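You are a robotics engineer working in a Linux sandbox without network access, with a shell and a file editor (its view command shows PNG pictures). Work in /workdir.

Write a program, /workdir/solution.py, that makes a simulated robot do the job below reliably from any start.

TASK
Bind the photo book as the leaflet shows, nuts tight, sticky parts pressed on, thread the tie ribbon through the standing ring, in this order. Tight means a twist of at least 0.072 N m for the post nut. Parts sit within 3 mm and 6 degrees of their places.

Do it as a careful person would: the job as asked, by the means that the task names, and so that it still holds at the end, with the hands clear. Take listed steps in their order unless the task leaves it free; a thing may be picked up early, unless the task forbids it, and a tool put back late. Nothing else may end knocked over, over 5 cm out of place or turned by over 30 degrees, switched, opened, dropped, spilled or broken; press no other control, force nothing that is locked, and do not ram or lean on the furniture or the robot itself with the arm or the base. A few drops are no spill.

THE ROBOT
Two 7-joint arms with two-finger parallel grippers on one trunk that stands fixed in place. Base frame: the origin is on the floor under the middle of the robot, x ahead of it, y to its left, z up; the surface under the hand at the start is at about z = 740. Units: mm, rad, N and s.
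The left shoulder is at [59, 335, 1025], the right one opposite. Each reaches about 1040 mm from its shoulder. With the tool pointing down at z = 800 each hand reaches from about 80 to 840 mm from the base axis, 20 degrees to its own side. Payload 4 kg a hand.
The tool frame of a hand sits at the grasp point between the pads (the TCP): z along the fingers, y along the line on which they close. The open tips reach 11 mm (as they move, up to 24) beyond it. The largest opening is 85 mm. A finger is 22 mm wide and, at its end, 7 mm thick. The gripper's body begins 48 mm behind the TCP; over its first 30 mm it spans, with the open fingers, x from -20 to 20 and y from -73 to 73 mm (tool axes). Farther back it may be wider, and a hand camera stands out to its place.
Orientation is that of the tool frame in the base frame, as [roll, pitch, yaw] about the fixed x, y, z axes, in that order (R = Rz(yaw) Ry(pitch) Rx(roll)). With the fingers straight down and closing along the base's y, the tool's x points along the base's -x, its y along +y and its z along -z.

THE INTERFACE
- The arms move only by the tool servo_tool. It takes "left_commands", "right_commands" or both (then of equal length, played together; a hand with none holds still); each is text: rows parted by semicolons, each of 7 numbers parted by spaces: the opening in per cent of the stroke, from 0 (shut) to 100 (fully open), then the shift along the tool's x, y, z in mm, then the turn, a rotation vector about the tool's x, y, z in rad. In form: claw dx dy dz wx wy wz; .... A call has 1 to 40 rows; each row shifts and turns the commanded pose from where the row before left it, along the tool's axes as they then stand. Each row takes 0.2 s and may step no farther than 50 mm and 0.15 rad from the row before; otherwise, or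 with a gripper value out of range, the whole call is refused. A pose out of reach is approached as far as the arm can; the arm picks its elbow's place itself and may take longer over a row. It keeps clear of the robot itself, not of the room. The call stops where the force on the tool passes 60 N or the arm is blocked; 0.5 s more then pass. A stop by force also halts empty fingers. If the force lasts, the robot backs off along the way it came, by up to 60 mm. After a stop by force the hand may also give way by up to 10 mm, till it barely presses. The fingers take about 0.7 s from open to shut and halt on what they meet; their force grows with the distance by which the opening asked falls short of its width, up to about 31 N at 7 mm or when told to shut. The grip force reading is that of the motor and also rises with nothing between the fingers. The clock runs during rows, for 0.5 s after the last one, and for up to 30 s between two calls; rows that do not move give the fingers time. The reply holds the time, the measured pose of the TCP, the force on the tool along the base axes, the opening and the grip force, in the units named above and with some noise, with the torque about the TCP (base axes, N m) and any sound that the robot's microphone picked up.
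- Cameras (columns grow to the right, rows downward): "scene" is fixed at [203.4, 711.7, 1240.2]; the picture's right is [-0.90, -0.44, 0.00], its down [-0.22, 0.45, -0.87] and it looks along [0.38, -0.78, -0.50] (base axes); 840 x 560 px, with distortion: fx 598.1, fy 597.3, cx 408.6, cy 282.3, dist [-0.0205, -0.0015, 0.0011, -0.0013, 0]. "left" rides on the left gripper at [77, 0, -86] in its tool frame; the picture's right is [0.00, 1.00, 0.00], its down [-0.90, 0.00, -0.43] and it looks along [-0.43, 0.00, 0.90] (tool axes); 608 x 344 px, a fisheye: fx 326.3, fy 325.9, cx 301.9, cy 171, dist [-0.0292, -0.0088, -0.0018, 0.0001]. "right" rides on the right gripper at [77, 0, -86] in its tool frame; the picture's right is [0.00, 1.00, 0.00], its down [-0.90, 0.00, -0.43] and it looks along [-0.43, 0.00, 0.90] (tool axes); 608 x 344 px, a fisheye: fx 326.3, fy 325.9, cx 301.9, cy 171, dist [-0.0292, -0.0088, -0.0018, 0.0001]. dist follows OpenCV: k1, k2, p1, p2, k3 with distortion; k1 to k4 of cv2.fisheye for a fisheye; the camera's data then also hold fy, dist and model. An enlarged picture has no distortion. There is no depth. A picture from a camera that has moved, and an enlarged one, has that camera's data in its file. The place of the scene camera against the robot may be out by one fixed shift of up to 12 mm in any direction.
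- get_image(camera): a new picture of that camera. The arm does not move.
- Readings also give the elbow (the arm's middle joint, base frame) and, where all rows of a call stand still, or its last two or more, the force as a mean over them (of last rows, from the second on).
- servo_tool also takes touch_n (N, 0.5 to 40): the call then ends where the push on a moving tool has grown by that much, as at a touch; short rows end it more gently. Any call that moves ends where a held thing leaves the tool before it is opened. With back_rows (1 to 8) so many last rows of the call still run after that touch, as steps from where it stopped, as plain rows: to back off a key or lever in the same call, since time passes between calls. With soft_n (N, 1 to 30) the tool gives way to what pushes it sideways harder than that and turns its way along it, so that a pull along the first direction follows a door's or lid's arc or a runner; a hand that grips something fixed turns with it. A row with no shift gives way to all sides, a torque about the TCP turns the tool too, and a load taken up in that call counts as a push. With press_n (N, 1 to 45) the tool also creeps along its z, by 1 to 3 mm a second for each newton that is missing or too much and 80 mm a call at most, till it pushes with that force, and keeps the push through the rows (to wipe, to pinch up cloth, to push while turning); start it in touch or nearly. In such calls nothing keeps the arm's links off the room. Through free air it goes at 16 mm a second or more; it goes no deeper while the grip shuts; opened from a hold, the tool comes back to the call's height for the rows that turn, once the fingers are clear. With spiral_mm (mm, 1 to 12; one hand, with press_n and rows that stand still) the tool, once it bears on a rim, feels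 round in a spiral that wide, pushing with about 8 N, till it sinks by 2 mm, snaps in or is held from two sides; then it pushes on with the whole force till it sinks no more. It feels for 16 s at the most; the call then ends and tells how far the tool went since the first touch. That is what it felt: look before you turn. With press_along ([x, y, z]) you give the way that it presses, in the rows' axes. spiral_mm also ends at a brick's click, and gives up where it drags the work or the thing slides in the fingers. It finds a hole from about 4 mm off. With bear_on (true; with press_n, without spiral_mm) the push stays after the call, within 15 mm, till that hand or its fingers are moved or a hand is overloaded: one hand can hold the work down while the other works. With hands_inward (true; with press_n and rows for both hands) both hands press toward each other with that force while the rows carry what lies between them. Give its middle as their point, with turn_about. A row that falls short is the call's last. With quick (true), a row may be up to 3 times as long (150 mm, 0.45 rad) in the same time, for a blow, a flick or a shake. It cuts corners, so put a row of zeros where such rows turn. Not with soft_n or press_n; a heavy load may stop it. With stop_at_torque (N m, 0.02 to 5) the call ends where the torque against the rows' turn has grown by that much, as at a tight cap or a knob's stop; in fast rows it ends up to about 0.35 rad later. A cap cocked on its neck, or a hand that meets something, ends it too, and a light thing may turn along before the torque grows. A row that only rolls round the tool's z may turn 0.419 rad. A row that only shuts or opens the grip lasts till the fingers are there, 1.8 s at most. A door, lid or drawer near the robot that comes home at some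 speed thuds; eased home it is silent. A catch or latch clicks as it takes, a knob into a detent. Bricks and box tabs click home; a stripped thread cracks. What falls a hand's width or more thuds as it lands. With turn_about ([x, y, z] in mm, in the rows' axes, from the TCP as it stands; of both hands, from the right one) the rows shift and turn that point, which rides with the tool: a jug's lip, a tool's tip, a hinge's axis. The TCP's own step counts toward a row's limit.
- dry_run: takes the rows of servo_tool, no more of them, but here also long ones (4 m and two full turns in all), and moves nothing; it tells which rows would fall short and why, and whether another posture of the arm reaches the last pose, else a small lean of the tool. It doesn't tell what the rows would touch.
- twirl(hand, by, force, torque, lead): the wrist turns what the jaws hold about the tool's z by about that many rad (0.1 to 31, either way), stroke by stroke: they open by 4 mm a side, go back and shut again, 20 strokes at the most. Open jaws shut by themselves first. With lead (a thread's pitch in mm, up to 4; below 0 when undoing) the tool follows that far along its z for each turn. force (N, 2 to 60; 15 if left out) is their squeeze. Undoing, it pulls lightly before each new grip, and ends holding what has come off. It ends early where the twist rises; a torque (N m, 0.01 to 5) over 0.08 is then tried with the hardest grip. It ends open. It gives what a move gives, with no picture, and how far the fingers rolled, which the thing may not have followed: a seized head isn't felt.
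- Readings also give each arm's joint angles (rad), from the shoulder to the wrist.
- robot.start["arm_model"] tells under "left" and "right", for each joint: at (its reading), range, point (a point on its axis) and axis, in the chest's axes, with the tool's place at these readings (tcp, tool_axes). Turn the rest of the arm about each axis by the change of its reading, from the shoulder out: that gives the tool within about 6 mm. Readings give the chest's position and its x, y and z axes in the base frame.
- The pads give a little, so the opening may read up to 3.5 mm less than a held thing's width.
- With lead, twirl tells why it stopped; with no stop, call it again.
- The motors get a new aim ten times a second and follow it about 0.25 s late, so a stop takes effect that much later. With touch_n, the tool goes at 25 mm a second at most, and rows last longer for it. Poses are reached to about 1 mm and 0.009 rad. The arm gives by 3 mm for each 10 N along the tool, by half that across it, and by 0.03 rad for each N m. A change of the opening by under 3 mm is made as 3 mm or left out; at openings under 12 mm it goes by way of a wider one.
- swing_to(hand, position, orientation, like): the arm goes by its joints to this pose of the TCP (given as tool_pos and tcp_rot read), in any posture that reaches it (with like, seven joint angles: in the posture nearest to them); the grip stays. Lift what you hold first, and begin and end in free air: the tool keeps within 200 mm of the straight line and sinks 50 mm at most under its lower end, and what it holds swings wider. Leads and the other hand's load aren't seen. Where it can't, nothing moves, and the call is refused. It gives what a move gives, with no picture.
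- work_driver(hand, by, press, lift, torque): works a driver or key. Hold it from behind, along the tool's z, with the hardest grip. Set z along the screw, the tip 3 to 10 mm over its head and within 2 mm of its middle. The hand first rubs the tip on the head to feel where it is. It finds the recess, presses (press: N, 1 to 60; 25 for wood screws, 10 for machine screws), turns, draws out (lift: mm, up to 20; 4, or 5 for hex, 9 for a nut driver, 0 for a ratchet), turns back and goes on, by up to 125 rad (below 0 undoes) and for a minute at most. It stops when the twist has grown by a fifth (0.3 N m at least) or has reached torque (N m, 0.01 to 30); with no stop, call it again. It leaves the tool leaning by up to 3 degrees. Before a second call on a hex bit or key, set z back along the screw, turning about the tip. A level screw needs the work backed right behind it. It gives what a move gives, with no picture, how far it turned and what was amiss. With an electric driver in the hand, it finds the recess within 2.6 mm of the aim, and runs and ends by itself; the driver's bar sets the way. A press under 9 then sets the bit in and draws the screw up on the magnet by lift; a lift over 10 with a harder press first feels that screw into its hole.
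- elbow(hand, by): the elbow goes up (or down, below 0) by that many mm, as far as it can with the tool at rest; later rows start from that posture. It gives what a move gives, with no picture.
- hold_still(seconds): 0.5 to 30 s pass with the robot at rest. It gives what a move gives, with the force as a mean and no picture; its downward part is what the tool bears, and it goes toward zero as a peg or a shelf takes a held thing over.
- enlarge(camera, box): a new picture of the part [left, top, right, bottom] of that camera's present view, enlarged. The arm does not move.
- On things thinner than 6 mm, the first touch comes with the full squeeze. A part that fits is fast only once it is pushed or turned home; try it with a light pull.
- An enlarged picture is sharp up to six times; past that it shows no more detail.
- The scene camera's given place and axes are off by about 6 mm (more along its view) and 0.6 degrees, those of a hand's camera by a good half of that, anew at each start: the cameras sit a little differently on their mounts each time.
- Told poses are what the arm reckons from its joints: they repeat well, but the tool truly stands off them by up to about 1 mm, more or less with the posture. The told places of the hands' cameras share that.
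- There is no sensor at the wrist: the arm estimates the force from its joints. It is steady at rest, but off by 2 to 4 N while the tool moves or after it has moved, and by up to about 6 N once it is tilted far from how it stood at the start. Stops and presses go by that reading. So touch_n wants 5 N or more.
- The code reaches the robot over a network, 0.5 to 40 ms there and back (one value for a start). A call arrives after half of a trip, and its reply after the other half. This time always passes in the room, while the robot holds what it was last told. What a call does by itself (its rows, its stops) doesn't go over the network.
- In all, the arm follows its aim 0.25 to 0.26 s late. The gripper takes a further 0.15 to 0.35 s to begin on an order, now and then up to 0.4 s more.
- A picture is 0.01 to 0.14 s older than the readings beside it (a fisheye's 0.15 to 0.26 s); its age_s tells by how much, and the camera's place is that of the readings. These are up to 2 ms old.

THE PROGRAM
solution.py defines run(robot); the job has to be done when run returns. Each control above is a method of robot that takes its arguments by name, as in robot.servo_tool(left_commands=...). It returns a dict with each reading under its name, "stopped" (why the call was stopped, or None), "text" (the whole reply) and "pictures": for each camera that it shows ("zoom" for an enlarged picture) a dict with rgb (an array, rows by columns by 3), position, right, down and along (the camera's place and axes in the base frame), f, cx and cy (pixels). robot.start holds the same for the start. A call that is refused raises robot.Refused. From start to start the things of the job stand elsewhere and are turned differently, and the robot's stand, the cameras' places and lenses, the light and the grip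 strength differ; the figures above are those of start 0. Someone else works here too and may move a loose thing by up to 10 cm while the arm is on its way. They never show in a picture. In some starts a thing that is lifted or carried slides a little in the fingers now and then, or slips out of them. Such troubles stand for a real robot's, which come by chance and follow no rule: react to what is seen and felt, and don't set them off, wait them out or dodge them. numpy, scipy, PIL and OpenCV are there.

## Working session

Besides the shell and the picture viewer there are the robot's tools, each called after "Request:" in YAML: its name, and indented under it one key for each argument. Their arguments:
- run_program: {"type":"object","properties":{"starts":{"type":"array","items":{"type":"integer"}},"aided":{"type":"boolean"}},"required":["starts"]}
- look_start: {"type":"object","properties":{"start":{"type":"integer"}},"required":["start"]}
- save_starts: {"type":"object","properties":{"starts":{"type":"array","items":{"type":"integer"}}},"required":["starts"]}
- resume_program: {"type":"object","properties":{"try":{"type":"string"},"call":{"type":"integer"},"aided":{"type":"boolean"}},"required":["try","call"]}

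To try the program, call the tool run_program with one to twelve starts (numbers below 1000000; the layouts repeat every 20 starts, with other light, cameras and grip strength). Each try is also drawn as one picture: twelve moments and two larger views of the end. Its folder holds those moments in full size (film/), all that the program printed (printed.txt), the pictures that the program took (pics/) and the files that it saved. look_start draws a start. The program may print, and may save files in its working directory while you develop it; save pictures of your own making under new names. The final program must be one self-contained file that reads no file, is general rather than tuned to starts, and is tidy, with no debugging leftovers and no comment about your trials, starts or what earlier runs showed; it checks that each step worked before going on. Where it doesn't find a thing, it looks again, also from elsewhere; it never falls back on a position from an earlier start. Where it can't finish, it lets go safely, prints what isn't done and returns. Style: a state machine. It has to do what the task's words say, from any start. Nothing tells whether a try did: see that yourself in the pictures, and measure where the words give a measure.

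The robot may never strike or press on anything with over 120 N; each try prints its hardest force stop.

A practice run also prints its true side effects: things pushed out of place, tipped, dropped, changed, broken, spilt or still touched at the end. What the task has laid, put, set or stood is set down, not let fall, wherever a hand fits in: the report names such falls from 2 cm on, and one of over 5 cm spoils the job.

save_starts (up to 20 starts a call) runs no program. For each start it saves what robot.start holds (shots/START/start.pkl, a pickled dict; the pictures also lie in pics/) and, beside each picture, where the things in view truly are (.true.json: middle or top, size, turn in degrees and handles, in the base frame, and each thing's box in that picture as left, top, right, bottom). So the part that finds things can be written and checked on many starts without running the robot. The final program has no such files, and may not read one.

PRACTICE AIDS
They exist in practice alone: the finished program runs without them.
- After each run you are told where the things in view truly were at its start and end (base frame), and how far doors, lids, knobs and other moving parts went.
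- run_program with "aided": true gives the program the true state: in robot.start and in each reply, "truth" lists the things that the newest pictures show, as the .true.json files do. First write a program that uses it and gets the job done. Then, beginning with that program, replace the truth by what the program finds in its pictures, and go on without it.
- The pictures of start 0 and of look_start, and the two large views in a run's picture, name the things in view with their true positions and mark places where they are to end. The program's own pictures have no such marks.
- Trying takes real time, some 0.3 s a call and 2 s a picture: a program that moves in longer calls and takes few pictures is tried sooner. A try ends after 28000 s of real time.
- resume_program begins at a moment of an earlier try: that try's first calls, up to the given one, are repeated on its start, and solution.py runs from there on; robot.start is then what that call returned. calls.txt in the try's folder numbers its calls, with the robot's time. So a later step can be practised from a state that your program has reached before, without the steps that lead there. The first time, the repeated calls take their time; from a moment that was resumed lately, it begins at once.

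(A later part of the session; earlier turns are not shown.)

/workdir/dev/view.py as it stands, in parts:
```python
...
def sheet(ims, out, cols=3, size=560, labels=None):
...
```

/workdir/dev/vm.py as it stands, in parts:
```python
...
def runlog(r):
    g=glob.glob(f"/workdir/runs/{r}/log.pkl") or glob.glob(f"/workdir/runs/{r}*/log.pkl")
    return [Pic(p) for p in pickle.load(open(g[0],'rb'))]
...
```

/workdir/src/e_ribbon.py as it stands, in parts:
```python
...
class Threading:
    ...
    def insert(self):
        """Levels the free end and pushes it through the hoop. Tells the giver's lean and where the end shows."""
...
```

```bash
cd /workdir && for s in 14 8 3 1; do echo "#### $s"; awk '/RIBBON call/{f=1} f' runs/046_start$s/out.txt | cut -c1-190 | head -42; done; cat dev/vm.py
```

```text
#### 14
== 7 RIBBON call 232 t 467.3 pic 37 laid 0 fail 0 16:53:17
    ends 37 ['[612.1 -79.1 740. ] rpy [   0.     0.  -179.9]', '[ 601.6 -111.3  740. ] rpy [  0.    0.  179.7]']
    STOP play/go/lower/pick touch [604.9, -111.2, 767.4] [-0.5, 1.1, 0.5]
    ribbon [38, 39, 40] survey/insert 4316 [-41.27  -5.43   8.47] [-17.77   5.57  16.97]
    ribbon [41, 42, 43] survey/insert 3197 [-1.7  -3.6  -2.76] [20.8   5.4   3.24]
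    over lean 8 [13.47  0.16 -0.04] corner [-4.8   0.49  1.24]
    jaws left t 524.8 16:54:21 [ 456.4 -129.5  819.8] F [-0.8, 0.0, 1.7] w 0.0 g 27.1
    jaws right t 526.8 16:54:24 [ 496.7 -130.6  831.4] F [-0.2, -0.8, -1.0] w 18.0 g 0.1
    jaws left t 547.9 16:54:54 [ 366.4 -128.8  781.6] F [-0.8, 0.1, 1.4] w 15.9 g 0.0
    ribbon [44, 45] is_threaded/ribbon 1085 [-10.  -5. -10.] [-6.   1.5  0. ]
    ribbon [44, 45] is_threaded/ribbon 1600 [  6.   -4.5 -10. ] [10.   2.5  0.5]
    ribbon [44, 45] is_threaded/ribbon 771 [ 46.  -4. -60.] [ 54.   2. -28.]
END DONE
#### 8
== 10 RIBBON call 370 t 643.7 pic 61 laid 0 fail 0 16:55:11
    ends 61 ['[812.8  71.  740. ] rpy [  0.   0. 180.]', '[802.3  38.5 740. ] rpy [  0.    0.  178.4]']
    STOP play/go/lower/pick touch [815.3, 71.2, 766.6] [-2.7, 1.0, 0.9]
    ribbon [62, 63, 64] survey/insert 5501 [-30.59 -13.57   4.94] [-2.59 -0.07 18.94]
    ribbon [65, 66, 67] survey/insert 4090 [-1.77 -5.64 -5.03] [24.73  3.86  4.97]
    over lean 4 [13.35 -1.87 -0.51] corner [-4.67 -0.54  0.37]
    jaws right t 712.1 16:56:26 [657.7  23.9 822. ] F [-4.0, -2.9, 1.0] w 0.0 g 24.6
    jaws left t 714.1 16:56:28 [698.4  22.3 830.8] F [-2.1, -0.3, -0.2] w 18.0 g 0.1
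    jaws right t 734.5 16:56:55 [566.6  21.5 781.4] F [-0.1, 0.0, 0.9] w 16.0 g 0.1
    ribbon [68, 69] is_threaded/ribbon 1384 [-10.  -6. -10.] [-6.   3.5  0. ]
    ribbon [68, 69] is_threaded/ribbon 3146 [  6.  -6. -10.] [10.   6.   0.5]
    ribbon [68, 69] is_threaded/ribbon 828 [ 46.  -5. -60.] [ 54.   2. -22.]
END DONE
#### 3
== 7 RIBBON call 233 t 423.8 pic 37 laid 0 fail 0 16:52:28
    ends 37 ['[711.7  71.3 740. ] rpy [   0.     0.  -179.2]', '[702.   39.2 740. ] rpy [  0.   0. 180.]']
    STOP play/go/lower/pick touch [714.9, 71.0, 766.4] [-0.5, 1.4, 1.1]
    ribbon [38, 39, 40] survey/insert 3297 [-41.71  -8.01   6.39] [-18.21   3.49  17.89]
    ribbon [41, 42, 43] survey/insert 2842 [-1.91 -6.09 -4.38] [20.09  1.91  4.12]
    over lean 5 [13.25 -2.83 -1.6 ] corner [-5.01 -0.19  0.02]
    jaws right t 491.9 16:53:49 [555.9  26.6 820.9] F [-0.4, -0.9, -1.7] w 0.0 g 30.5
    jaws left t 493.7 16:53:50 [597.3  22.9 830.2] F [1.2, 0.1, 0.1] w 18.0 g 0.1
    jaws right t 514.2 16:54:02 [466.5  24.4 780.1] F [-0.8, -2.8, 0.1] w 16.1 g 0.0
    ribbon [44, 45] is_threaded/ribbon 0
While threading the ribbon: the ribbon does not run through the standing ring.
    jaws right t 529.7 16:54:12 [540.5  57.6 912. ] F [0.1, -2.0, 0.0] w 84.7 g 0.0
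== 8 RIBBON call 301 t 531.4 pic 46 laid 0 fail 1 16:54:13
    ribbon [46, 47] is_threaded/ribbon 0
    ends 48 []
    ends 49 []
    ends 50 []
    ends 51 []
    ends 52 ['[612.3  57.2 740. ] rpy [ 0.   0.  96.1]']
While threading the ribbon: no end of the ribbon is to be seen.
    jaws left t 594.3 16:54:52 [695.1  87.  879.9] F [0.7, 0.3, 0.4] w 85.1 g 0.0
== 9 RIBBON call 340 t 596.1 pic 53 laid 0 fail 2 16:54:53
    ribbon [53, 54] is_threaded/ribbon 0
    ends 55 []
    ends 56 []
    ends 57 []
    ends 58 []
    ends 59 ['[612.2  56.5 740. ] rpy [ 0.   0.  95.5]']
While threading the ribbon: no end of the ribbon is to be seen.
    jaws left t 653.5 16:55:29 [694.6  87.6 878.8] F [3.5, 1.4, -0.6] w 85.1 g 0.0
== 10 RIBBON call 377 t 655.3 pic 60 laid 0 fail 3 16:55:30
    ribbon [60, 61] is_threaded/ribbon 0
    ends 62 []
    ends 63 []
    ends 64 []
    ends 65 []
    ends 66 ['[612.3  56.5 740. ] rpy [ 0.   0.  95.1]']
While threading the ribbon: no end of the ribbon is to be seen.
    jaws left t 713.8 16:56:07 [693.6  87.2 878.8] F [1.2, 0.9, -1.0] w 85.1 g 0.1
== 11 RIBBON call 415 t 715.5 pic 67 laid 0 fail 4 16:56:08
    ribbon [67, 68] is_threaded/ribbon 0
    ends 69 []
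#### 1
== 7 RIBBON call 234 t 440.5 pic 37 laid 0 fail 0 16:52:52
    ends 37 ['[662.2 -28.4 740. ] rpy [  0.    0.  178.9]', '[651.9 -60.2 740. ] rpy [   0.     0.  -179.4]']
    STOP play/go/lower/pick touch [654.2, -59.9, 766.4] [0.6, -0.2, 1.9]
    ribbon [38, 39, 40] survey/insert 0
    jaws left t 480.6 16:53:21 [474.2  51.8 861.4] F [0.5, 1.9, 0.6] w 22.0 g 0.0
    jaws right t 490.9 16:53:27 [655.2 -59.7 769.6] F [1.4, 0.0, 0.8] w 15.9 g 0.1
While threading the ribbon: no free end of the right length shows at the fingers.
    jaws right t 501.7 16:53:32 [655.6 -59.7 814.9] F [1.0, -1.4, 1.1] w 24.0 g 0.1
== 8 RIBBON call 274 t 503.4 pic 41 laid 0 fail 1 16:53:33
    ribbon [41, 42] is_threaded/ribbon 0
    ends 43 ['[662.4 -28.7 740. ] rpy [  0.   0. 179.]', '[649.5 -60.3 740. ] rpy [   0.     0.  -175.2]']
    STOP play/go/lower/pick touch [652.6, -60.1, 766.6] [-0.1, -1.9, 2.3]
    ribbon [44, 45, 46] survey/insert 0
    jaws left t 565.2 16:54:19 [473.9  51.2 861.5] F [-0.8, 2.0, 0.0] w 22.0 g 0.1
    jaws right t 575.7 16:54:25 [652.4 -59.8 769.3] F [1.3, 0.3, 2.0] w 15.9 g 0.0
While threading the ribbon: no free end of the right length shows at the fingers.
    jaws right t 586.6 16:54:31 [652.5 -59.8 814.5] F [-0.3, -0.6, 0.6] w 24.0 g 0.0
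== 9 RIBBON call 324 t 588.4 pic 47 laid 0 fail 2 16:54:31
    ribbon [47, 48] is_threaded/ribbon 0
    ends 49 ['[662.4 -28.7 740. ] rpy [  0.    0.  179.2]', '[617.3 -74.3 740. ] rpy [  0.    0.  -39.6]']
    STOP play/go/lower/pick touch [665.0, -28.6, 766.6] [-0.2, -0.7, 1.9]
    ribbon [50, 51, 52] survey/insert 0
    jaws left t 650.6 16:55:18 [474.1  50.7 861.2] F [-1.2, 0.9, -1.5] w 22.0 g 0.1
    jaws right t 661.7 16:55:25 [664.9 -29.5 769.1] F [0.5, 0.0, 0.3] w 15.9 g 0.1
While threading the ribbon: no free end of the right length shows at the fingers.
    jaws right t 672.5 16:55:30 [664.9 -29.7 813.9] F [1.0, -0.3, 0.8] w 24.0 g 0.1
== 10 RIBBON call 374 t 674.3 pic 53 laid 0 fail 3 16:55:32
    ribbon [53, 54] is_threaded/ribbon 0
    ends 55 ['[611.5 -38.7 740. ] rpy [  0.    0.  125.1]', '[617.2 -74.3 740. ] rpy [  0.    0.  -39.8]']
    ends 56 []
    ends 57 ['[608.2 -37.9 740. ] rpy [  0.    0.  117.4]']
    ends 58 ['[618.1 -74.2 740. ] rpy [  0.    0.  -39.6]']
    ends 59 ['[612.2 -39.  740. ] rpy [  0.    0.  127.5]', '[617.3 -74.2 740. ] rpy [  0.    0.  -40.2]']
    jaws left t 736.8 16:56:09 [390.1 335.4 940.2] F [0.6, -1.1, -1.9] w 22.0 g 0.1
While threading the ribbon: no end of the ribbon is to be seen.
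    jaws right t 741.6 16:56:12 [645.3 -79.2 879.2] F [0.9, -2.6, 1.0] w 85.2 g 0.1
== 11 RIBBON call 415 t 743.4 pic 60 laid 0 fail 4 16:56:13
    ribbon [60, 61] is_threaded/ribbon 0
    ends 62 ['[611.3 -38.9 740. ] rpy [  0.    0.  125.3]', '[617.2 -74.4 740. ] rpy [  0.    0.  -40.2]']
    ends 63 []
    ends 64 ['[611.9 -39.6 740. ] rpy [  0.    0.  128.9]']
    ends 65 ['[618.2 -74.  740. ] rpy [  0.    0.  -40.5]']
"""vm.py RUN cols size idx|tag ... : pictures of a run's log with their fitted marks"""
import sys,glob,pickle; sys.path.insert(0,'/workdir/dev')
import numpy as np, cv2
from view import sheet
class Pic(dict):
    def __missing__(s,k):
        if k!='rgb': raise KeyError(k)
        return np.ascontiguousarray(cv2.imdecode(s['jpg'],1)[...,::-1])
def runlog(r):
    g=glob.glob(f"/workdir/runs/{r}/log.pkl") or glob.glob(f"/workdir/runs/{r}*/log.pkl")
    return [Pic(p) for p in pickle.load(open(g[0],'rb'))]
def marked(p):
    im=np.ascontiguousarray(p['rgb'])
    for m in p.get('marks',[])[-2:]:
        for u in m.reshape(-1,2):
            if np.all(np.abs(u)<5000): cv2.circle(im,tuple(int(round(x*8)) for x in u),8,(0,255,0),-1,cv2.LINE_AA,3)
    return im
if __name__=="__main__":
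    ims=[];lab=[]
    for r in sys.argv[1].split(','):
        L=runlog(r); ids=[]
        for a in sys.argv[4:]:
            if ':' in a: ids+=list(range(len(L)))[slice(*[int(x) if x else None for x in a.split(':')])]
            elif a.lstrip('-').isdigit(): ids.append(int(a)%len(L))
            else: ids+=[i for i,p in enumerate(L) if a in (p['tag'],p.get('state'))]
        for i in ids: ims.append(marked(L[i])); lab.append(f"{r} {i} {L[i]['tag']}")
    sheet(ims,'/workdir/tmp/a.png',int(sys.argv[2]),int(sys.argv[3]),lab)
```

View /workdir/runs/046_start14/film.png

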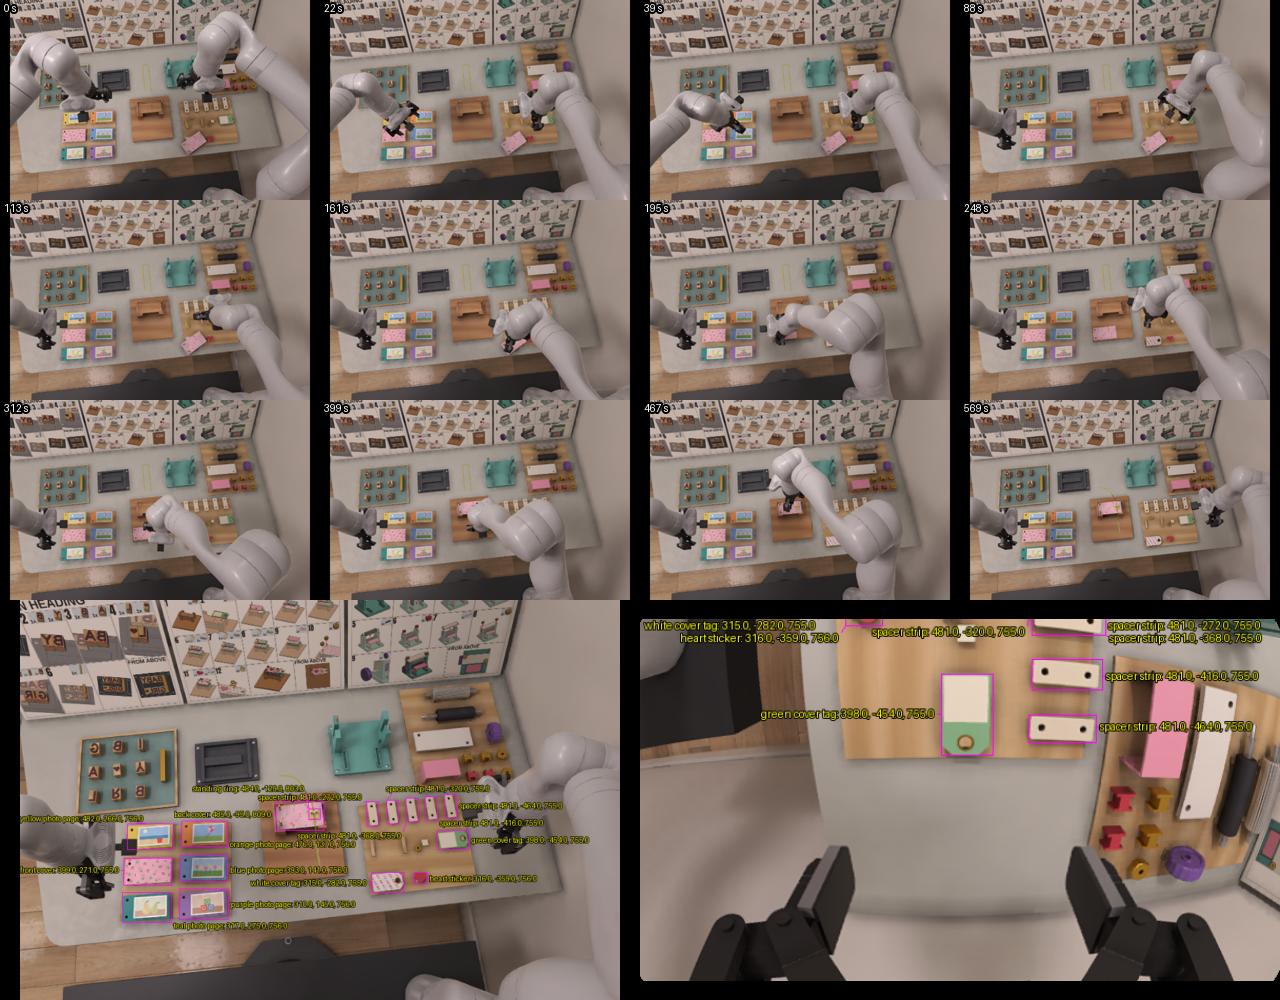

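```bash
cd /workdir && python dev/vm.py 046_start14,046_start3 6 300 37:46
```

```text
(no output)
```

View /workdir/tmp/a.png

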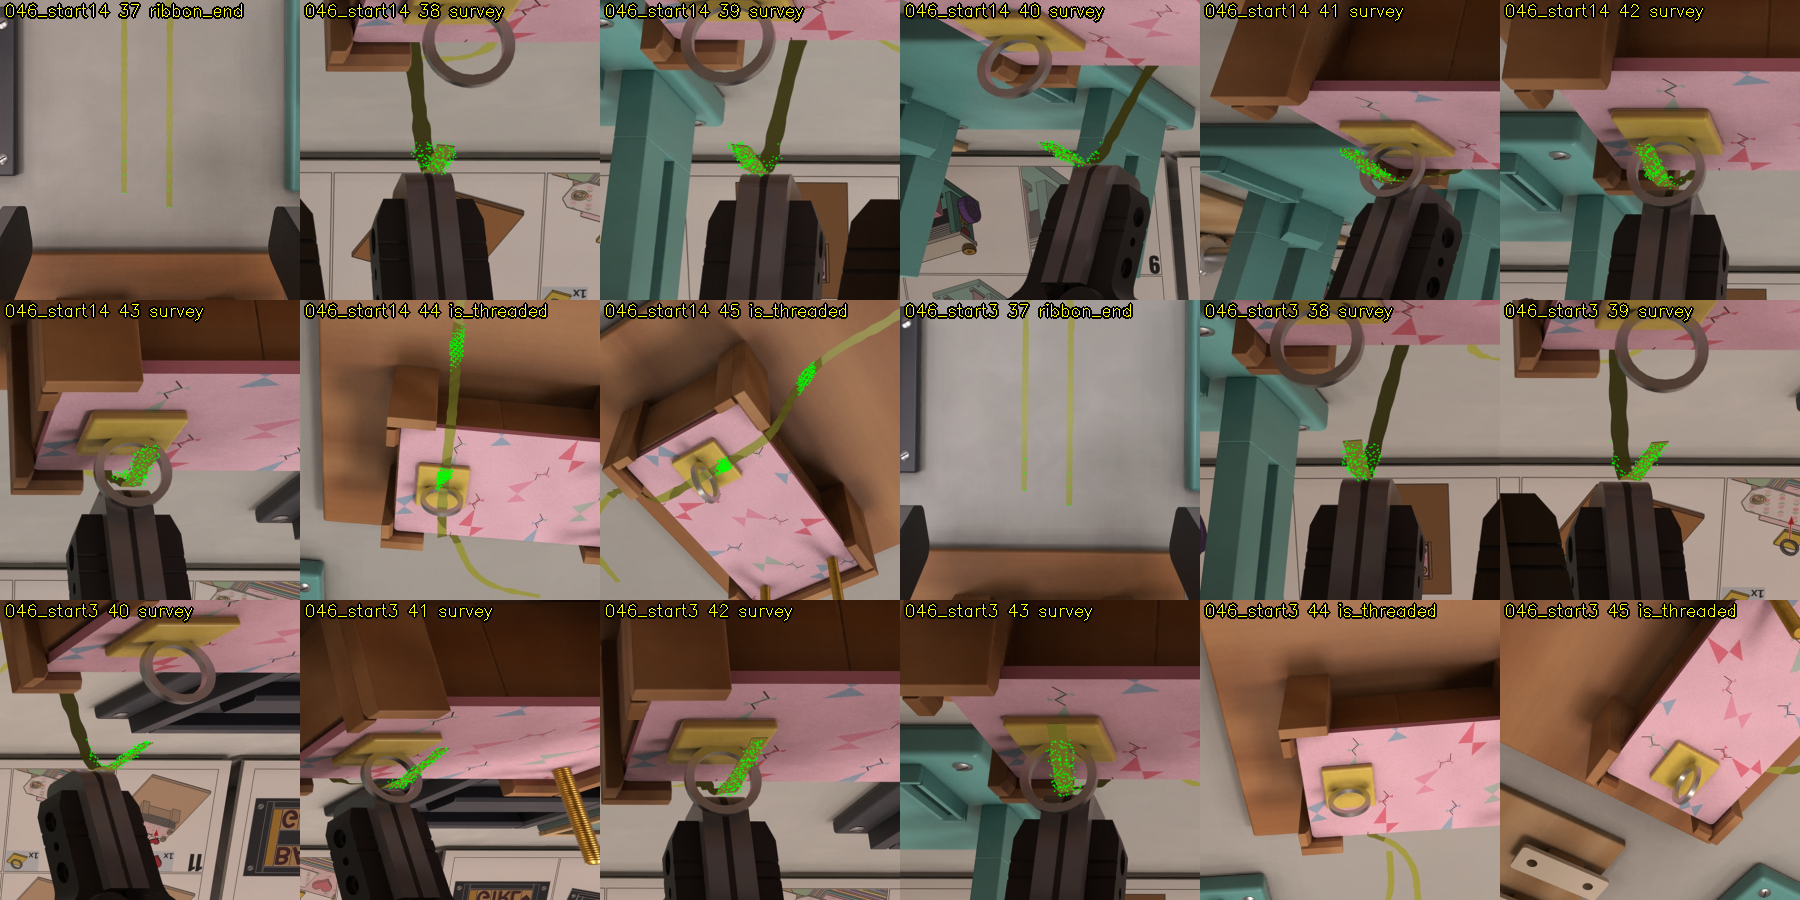

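```bash
cd /workdir && python dev/vm.py 046_start1 6 300 37:41 43:45 49:51 55:59 && cp tmp/a.png tmp/b.png && python dev/vm.py 046_start3 6 300 46:52 && cp tmp/a.png tmp/c.png; for s in 12 2; do echo "#### $s"; awk '/RIBBON call/{f=1} f' runs/046_start$s/out.txt | cut -c1-170 | grep -v "jaws.*g 0.[01]$" | head -42; done; echo; awk '/BACK_COVER call/{f=1} /PRESS_COVER call/{f=0} f' runs/046_start8/out.txt | cut -c1-200 | head -40
```

```text
#### 12
== 7 RIBBON call 228 t 412.8 pic 37 laid 0 fail 0 16:52:25
    ends 37 ['[613.4 -28.9 740. ] rpy [  0.    0.  179.5]', '[602.9 -61.1 740. ] rpy [   0.    0. -180.]']
    STOP play/go/lower/pick touch [605.6, -60.6, 767.3] [1.0, -2.0, -1.7]
    ribbon [38, 39, 40] survey/insert 6735 [-41.36  -6.2   -1.23] [-18.36   1.8   17.27]
    ribbon [41, 42, 43] survey/insert 0
While threading the ribbon: the ribbon's end has not come through the standing ring.
== 8 RIBBON call 280 t 487.6 pic 44 laid 0 fail 1 16:53:31
    ribbon [44, 45] is_threaded/ribbon 0
    ends 46 ['[613.4 -28.9 740. ] rpy [  0.   0. 179.]']
    STOP play/go/lower/pick touch [616.6, -29.1, 767.3] [0.6, -0.7, 1.9]
    ribbon [47, 48, 49] survey/insert 0
    jaws right t 559.5 16:54:18 [615.4 -29.2 768.5] F [1.6, -0.4, -0.9] w 16.0 g 0.2
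While threading the ribbon: no free end of the right length shows at the fingers.
== 9 RIBBON call 330 t 571.6 pic 50 laid 0 fail 2 16:54:24
    ribbon [50, 51] is_threaded/ribbon 122 [-10.    1.5 -10. ] [-6.  6. -4.]
    ribbon [50, 51] is_threaded/ribbon 0
    ends 52 ['[611.8 -27.4 740. ] rpy [  0.   0. 172.]']
    STOP play/go/lower/pick touch [615.3, -27.7, 767.3] [-0.2, 1.2, 1.3]
    ribbon [53, 54, 55] survey/insert 0
While threading the ribbon: no free end of the right length shows at the fingers.
    jaws right t 654.4 16:55:18 [614.3 -28.6 814.5] F [-0.7, 0.6, 0.4] w 24.0 g 0.2
== 10 RIBBON call 380 t 656.1 pic 56 laid 0 fail 3 16:55:19
    ribbon [56, 57] is_threaded/ribbon 113 [-10.   0. -10.] [-6.  5. -4.]
    ribbon [56, 57] is_threaded/ribbon 0
    ends 58 ['[610.3 -28.2 740. ] rpy [  0.    0.  174.4]']
    STOP play/go/lower/pick touch [613.4, -28.5, 767.4] [-0.9, -0.4, 1.2]
    ribbon [59, 60, 61] survey/insert 6328 [-42.09  -6.54   3.49] [-16.59   2.96  17.49]
    ribbon [62, 63, 64] survey/insert 3725 [-1.1  -4.25 -3.33] [23.9   5.25  4.67]
    over lean -9 [13.64 -1.41  0.83] corner [-4.2   1.25  1.47]
    jaws left t 735.9 16:56:39 [461.5 -75.3 823.9] F [1.3, -0.5, 0.9] w 0.0 g 24.8
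    jaws left t 758.1 16:57:15 [368.6 -77.5 780.5] F [0.5, -2.0, 1.6] w 16.0 g 0.2
    ribbon [65, 66] is_threaded/ribbon 1081 [-10.  -6. -10.] [-6.   2.5 -0.5]
    ribbon [65, 66] is_threaded/ribbon 1353 [  6.  -6. -10.] [10.   6.   0.5]
    ribbon [65, 66] is_threaded/ribbon 836 [ 46.  -6. -57.] [ 54.   0. -19.]
END DONE
#### 2
== 7 RIBBON call 232 t 402.3 pic 37 laid 0 fail 0 16:52:25
    ends 37 ['[812.2 -29.6 740. ] rpy [  0.   0. 180.]', '[802.6 -61.4 740. ] rpy [   0.     0.  -179.9]']
    STOP play/go/lower/pick touch [805.5, -61.2, 766.6] [-0.4, 1.7, 2.0]
While threading the ribbon: swing_to was refused: it found no way there; nothing moved.
== 8 RIBBON call 260 t 442.9 pic 38 laid 0 fail 1 16:52:54
    ribbon [38, 39] is_threaded/ribbon 0
    ends 40 ['[799.7 -63.3 740. ] rpy [   0.     0.  -177.8]', '[812.9 -29.4 740. ] rpy [  0.    0.  179.2]']
    STOP play/go/lower/pick touch [802.8, -63.0, 766.6] [0.0, 0.4, 0.8]
    jaws left t 488.2 16:53:24 [390.4 334.7 940.1] F [-1.1, 0.6, 0.8] w 22.6 g 0.2
While threading the ribbon: swing_to was refused: it found no way there; nothing moved.
== 9 RIBBON call 298 t 503.7 pic 41 laid 0 fail 2 16:53:32
    ribbon [41, 42] is_threaded/ribbon 0
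    ends 43 ['[796.9 -64.4 740. ] rpy [   0.     0.  -173.1]', '[812.4 -29.2 740. ] rpy [   0.    0. -180.]']
    STOP play/go/lower/pick touch [800.0, -63.7, 766.6] [0.8, 0.7, 2.0]
    ribbon [44, 45, 46] survey/insert 0
While threading the ribbon: no free end of the right length shows at the fingers.
== 10 RIBBON call 348 t 585.2 pic 47 laid 0 fail 3 16:54:24
    ribbon [47, 48] is_threaded/ribbon 0
    ends 49 ['[813.  -29.3 740. ] rpy [   0.     0.  -179.2]', '[793.4 -62.  740. ] rpy [  0.    0.  174.3]']
    STOP play/go/lower/pick touch [796.4, -62.0, 766.7] [0.4, 0.4, 1.6]
    jaws right t 639.6 16:54:58 [796.6 -61.4 769.4] F [0.0, 0.4, -0.1] w 15.9 g 0.2
While threading the ribbon: swing_to was refused: it found no way there; nothing moved.
== 11 RIBBON call 386 t 646.3 pic 50 laid 0 fail 4 16:55:02
    ribbon [50, 51] is_threaded/ribbon 0
    ends 52 ['[812.3 -29.3 740. ] rpy [   0.     0.  -179.2]', '[790.8 -63.7 740. ] rpy [   0.     0.  -171.2]']
    STOP play/go/lower/pick touch [793.9, -63.5, 766.6] [-0.5, 1.3, 1.2]
    ribbon [53, 54, 55] survey/insert 0
While threading the ribbon: no free end of the right length shows at the fingers.
END GIVEN_UP

== 4 BACK_COVER call 156 t 298.1 pic 28 laid 0 fail 0 16:50:47
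    fit [28] measure_jig/back_cover 0.72 [685.2  55.5 790. ] rpy [  0.   -0.  -89.8] | moved [ 0.2  0.  -0. ] rpy [ 0. -0. -0.]
    fit [28] measure_jig/back_cover 0.95 [685.2  55.5 789.1] rpy [  0.   -0.  -89.8] | moved [-0.   0.  -0.9] rpy [ 0.  0. -0.]
    fit [29] confirm/take 0.99 [574.9  91.8 752.7] rpy [  0.1  -0.  -88.9] | moved [0.1 0.3 0. ] rpy [0. 0. 0.]
    jaws right t 313.7 16:50:58 [573.9 128.7 789.2] F [1.1, 0.4, 0.4] w 42.3 g 20.9
    fit [30] regauge/put_between_guides 0.57 [684.4  59.2 809.3] rpy [  0.1  -1.4 -89.9] | moved [ 0.2 -0.4 -0.7] rpy [-0.  -1.5 -0.1]
    jaws right t 326.6 16:51:08 [684.8  88.  830.1] F [1.5, 1.2, 0.7] w 54.4 g 0.0
    fit [31] measure_laid/in_place 0.79 [684.7  54.8 794.3] rpy [ -0.4  -3.9 -89.5] | moved [1.7 0.5 4.3] rpy [-0.4 -3.9  0.3]
    off [ 0.7 -0.5  4.3] rpy [-0.4 -3.9  0.3]
While laying the back cover in the jig: the back cover does not lie in its place.
    jaws right t 333.4 16:51:13 [685.3  23.1 882.1] F [1.6, 0.7, -1.2] w 85.2 g 0.0
== 5 BACK_COVER call 186 t 335.2 pic 32 laid 0 fail 1 16:51:14
    fit [32] measure_jig/back_cover 0.76 [685.   55.4 790. ] rpy [  0.   -0.  -89.8] | moved [ 0.2 -0.1 -0. ] rpy [ 0. -0.  0.]
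    fit [32] measure_jig/back_cover 0.98 [685.   55.4 789.1] rpy [  0.    0.  -89.8] | moved [-0.1 -0.  -0.9] rpy [ 0.  0. -0.]
    fit [33] measure_laid/in_place 0.80 [684.7  54.9 794.7] rpy [ -0.2  -4.  -89.5] | moved [ 0.5 -0.4  4.7] rpy [-0.2 -4.  -1.1]
    off [ 0.5 -0.4  4.7] rpy [-0.2 -4.   0.3]
    body [34, 35, 36] measure_cover/inspect 0.93 [684.9  50.6 794.3] rpy [ 0.2  4.3 90.5] tilt 4 0.2s
    fit [34, 35, 36] measure_cover/inspect 0.96 [684.9  50.6 794.6] rpy [-0.   4.3 90.5] | moved [-0.1  0.   0.3] rpy [-0.3 -0.  -0. ]
    hind [34, 35, 36] best 0 [0.6] 5.3s
    fit [37] confirm/take 0.98 [685.   50.6 794.6] rpy [  0.   -4.3 -89.5] | moved [0.1 0.1 0. ] rpy [ 0. -0. -0.]
    jaws right t 387.7 16:51:53 [684.7  89.9 828.5] F [1.9, 1.9, 1.2] w 42.3 g 21.4
    fit [38] regauge/put_between_guides 0.63 [684.8  59.1 809.6] rpy [  0.   -1.  -89.9] | moved [ 0.1 -0.3 -0.4] rpy [-0.  -1.2  0.1]
    jaws right t 400.1 16:52:02 [685.3  87.9 830.8] F [0.6, 0.5, -0.4] w 54.4 g 0.1
    fit [39] measure_laid/in_place 0.81 [684.9  56.3 794.4] rpy [  0.5  -4.  -89.9] | moved [ 2.2 -0.1  4.4] rpy [ 0.5 -4.  -0.1]
    off [-0.8 -0.1  4.4] rpy [ 0.5 -4.  -0.1]
While laying the back cover in the jig: the back cover does not lie in its place.
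    jaws right t 407.2 16:52:07 [684.8  23.1 882.3] F [1.5, 1.5, -1.3] w 85.2 g 0.1
== 6 BACK_COVER call 230 t 409.0 pic 40 laid 0 fail 2 16:52:08
    fit [40] measure_jig/back_cover 0.75 [685.4  55.5 790. ] rpy [  0.   -0.  -89.8] | moved [-0.1  0.4 -0. ] rpy [ 0. -0. -0.]
    fit [40] measure_jig/back_cover 0.98 [685.4  55.6 789.3] rpy [  0.    0.  -89.8] | moved [-0.1  0.  -0.7] rpy [0. 0. 0.]
    fit [41] measure_laid/in_place 0.81 [684.8  54.8 794.8] rpy [  0.4  -3.9 -90. ] | moved [1.7 0.5 4.8] rpy [ 0.4 -3.9  1.3]
    off [ 0.8 -0.6  4.8] rpy [ 0.4 -3.9 -0.1]
    body [42, 43, 44] measure_cover/inspect 0.93 [685.2  50.6 794.4] rpy [ 0.4  4.3 90.1] tilt 4 0.2s
    fit [42, 43, 44] measure_cover/inspect 0.96 [685.2  50.6 794.6] rpy [ 0.1  4.3 90.1] | moved [-0.  -0.   0.2] rpy [-0.3 -0.  -0. ]
    hind [42, 43, 44] best 0 [0.6] 4.9s
    fit [45] confirm/take 0.98 [685.1  50.4 794.6] rpy [ -0.1  -4.3 -89.9] | moved [ 0.1 -0.1 -0. ] rpy [ 0.  0. -0.]
    jaws right t 462.2 16:52:48 [685.4  89.2 828.7] F [2.0, 1.1, 1.1] w 42.3 g 20.8
    fit [46] regauge/put_between_guides 0.60 [685.6  58.8 810.1] rpy [  0.2  -1.8 -89.7] | moved [ 0.2  0.2 -0.5] rpy [ 0.  -1.9  0.2]
    jaws right t 474.6 16:52:58 [685.4  86.9 831. ] F [0.4, 0.8, -0.5] w 54.4 g 0.1
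    fit [47] measure_laid/in_place 0.78 [685.   54.8 794.3] rpy [  0.1  -4.  -89.8] | moved [1.7 0.6 4.3] rpy [ 0.1 -4.   1.4]
```

View /workdir/tmp/b.png

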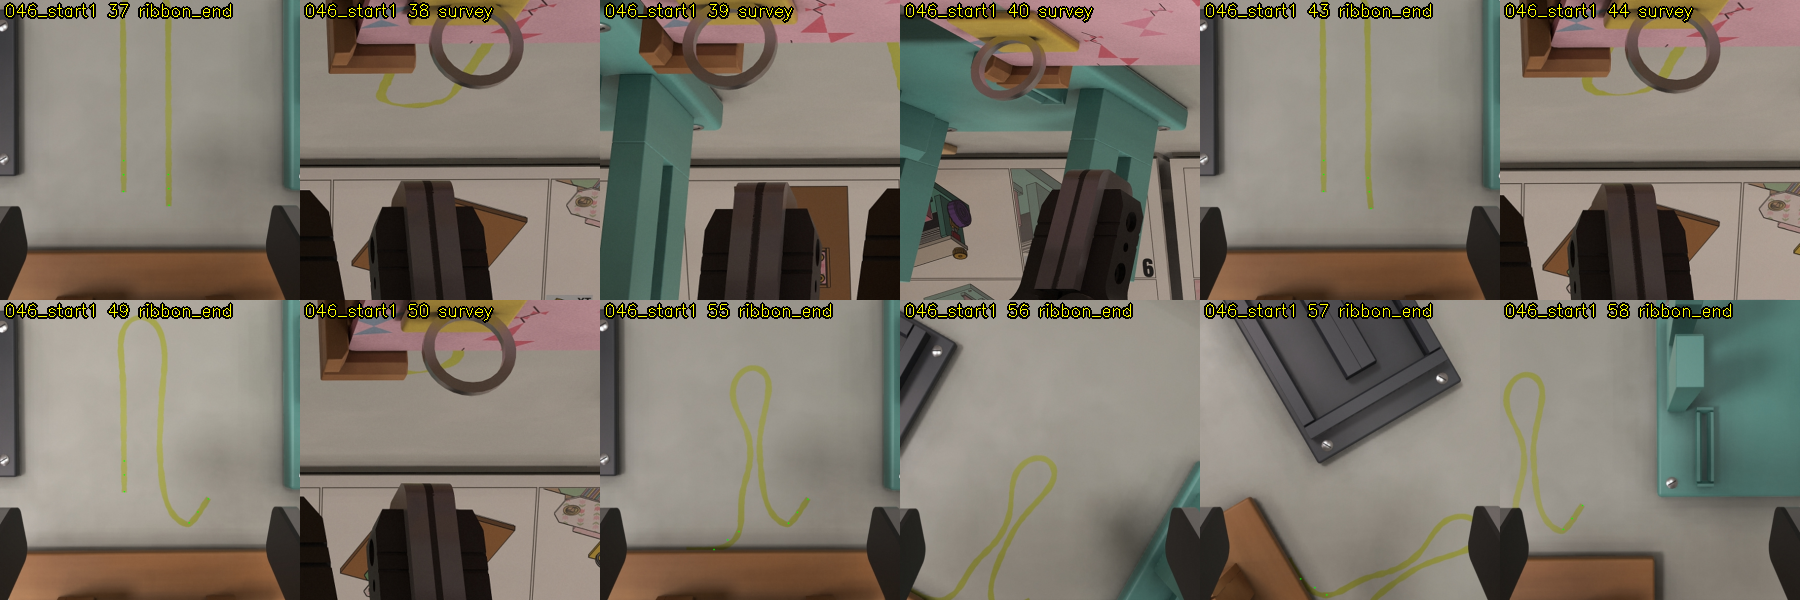

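View /workdir/tmp/c.png

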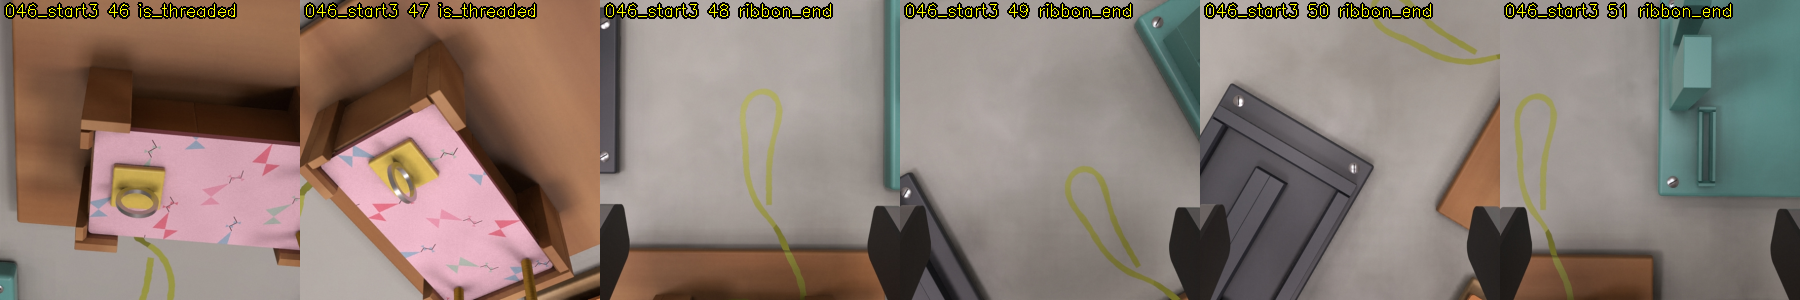

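```bash
cd /workdir && python - <<'E'
import sys; sys.path.insert(0,'dev')
from vm import runlog
from view import sheet
ims=[];lab=[]
for r,ids in (("046_start14",(38,39,40)),("046_start12",(38,39,40)),("046_start12",(59,60,61)),("046_start8",(62,63,64))):
    L=runlog(r)
    for i in ids:
        ims.append(L[i]['rgb'][150:450,150:450].copy()); lab.append(f"{r[4:]} {i}")
sheet(ims,'tmp/a.png',6,300,lab)
E
cat dev/x0.py | head -40; ls dev; grep -n "def table_grey" -A12 src/c_measure.py
```

```text
def survey(arm, C):
    vs = []
    for yaw, el, d in ((0, 65, 330), (45, 80, 260), (90, 65, 260), (90, 90, 330), (135, 70, 260), (180, 80, 260)):
        arm.travel(arm.viewpoint(C, d, arm.sign * math.radians(yaw), math.radians(el))); arm.wait()
        vs.append(arm.look(C, 170))
    print(calibrate(arm, vs, C)); print(repr(arm.mount.round(5).tolist()), arm.zoom)
def over(arm, P, r, yaw, d=170):
    arm.travel(arm.viewpoint(P, d, yaw, math.radians(88))); arm.wait()
    return arm.look(P, r)
def take(arm, pose, at, width, flip, below=2.5, lean=0.0, squeeze=None):
    grip = pinch(np.array(at) - (0, 0, below), math.pi if flip else 0, width, lean)
    arm.opening = width + 14
    arm.travel(raised(pose @ grip, 25)); arm.go(pose @ grip, pace=10); state(arm, "at grip")
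    arm.jaws(0 if squeeze is None else width - squeeze); state(arm, "closed")
    hold = inverse(arm.pose) @ pose
    arm.go(raised(arm.pose, 30), pace=10); arm.wait(); state(arm, "lifted")
    return hold
def inhand(arm, hold, edges, at, r, v=None, free=BETWEEN_PADS):
    v = v or arm.look(apply(arm.pose @ hold, at), r)
    p, s = fit_edges([v], edges, v.tool @ hold, free, (3, 2, 1, 1))
    print("  in hand: share %.2f" % s, show(inverse(v.tool @ hold) @ p))
    return inverse(v.tool) @ p
def press(arm, P, yaw, force, width=0):
    arm.opening = width
    g = pinch(P, yaw, width)
    arm.travel(raised(g, 20)); arm.go(raised(g, 2), pace=6)
    r = arm.wait(10, press_n=force); arm.forget_aim(); state(arm, "pressed")
    arm.go(raised(g, 25), pace=10)
def posts(v, book, z):
    p = clearest([v], post_edges(z + 1), variations(book, x=span(5, 0.4), y=span(4, 0.4)))
    p, s = fit_edges([v], post_edges(z + 1), p, leeway(3, 3, 0.7, 0.5, 0, 1), (1.2, 1.2, 1.2))
    print("  posts %.2f" % s, show(p @ shift(-44, 0, 38))); return p
def stack(arm, pose, edges, at, flip, book, x, z):
    hx = -44 - x
    yaw = heading(pose) + (math.pi if flip else 0)
    v = over(arm, place(pose), 70 if x == 0 else 45, yaw)
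    p, s = fit_edges([v], edges, pose, LYING, (3, 2, 1)); print("part", show(p), s)
    hold = take(arm, p, (at, 0, 0), 58, flip, squeeze=6)
    hold = inhand(arm, hold, edges, (hx, 0, 0), 45)
    goal = book @ shift(x, 0, 0) @ inverse(hold)
cal0.py
cam.py
data.py
e1.py
e2.py
e3.py
e4.py
e5.py
h.py
lib.py
mounts.py
sum.sh
view.py
vl.py
vm.py
x0.py
x1.py
x2.py
x3.py
x4.py
x5.py
x6.py
xlib.py
8:def table_grey(views):
9-    """The chroma of the table, which is the commonest of the nearly grey ones."""
10-    colours = np.concatenate([cv2.blur(view.rgb, (5, 5))[::4, ::4].reshape(-1, 3) for view in views])
11-    shades = chroma(colours[(colours.max(1) < 248) & (colours.min(1) > 70)])
12-    counts, reds, blues = np.histogram2d(*shades.T, bins=(50, 36), range=((-0.2, 0.3), (-0.2, 0.16)))
13-    if counts.sum() < 100:
14-        raise Trouble("the table does not show")
15-    red, blue = np.unravel_index(ndimage.gaussian_filter(counts, 1).argmax(), counts.shape)
16-    return np.median(shades[np.linalg.norm(shades - (reds[red], blues[blue]), axis=1) < 0.03], 0)
17-
18-
19-def disc(diameter):
20-    size = 2 * round(diameter / 2) + 1
```

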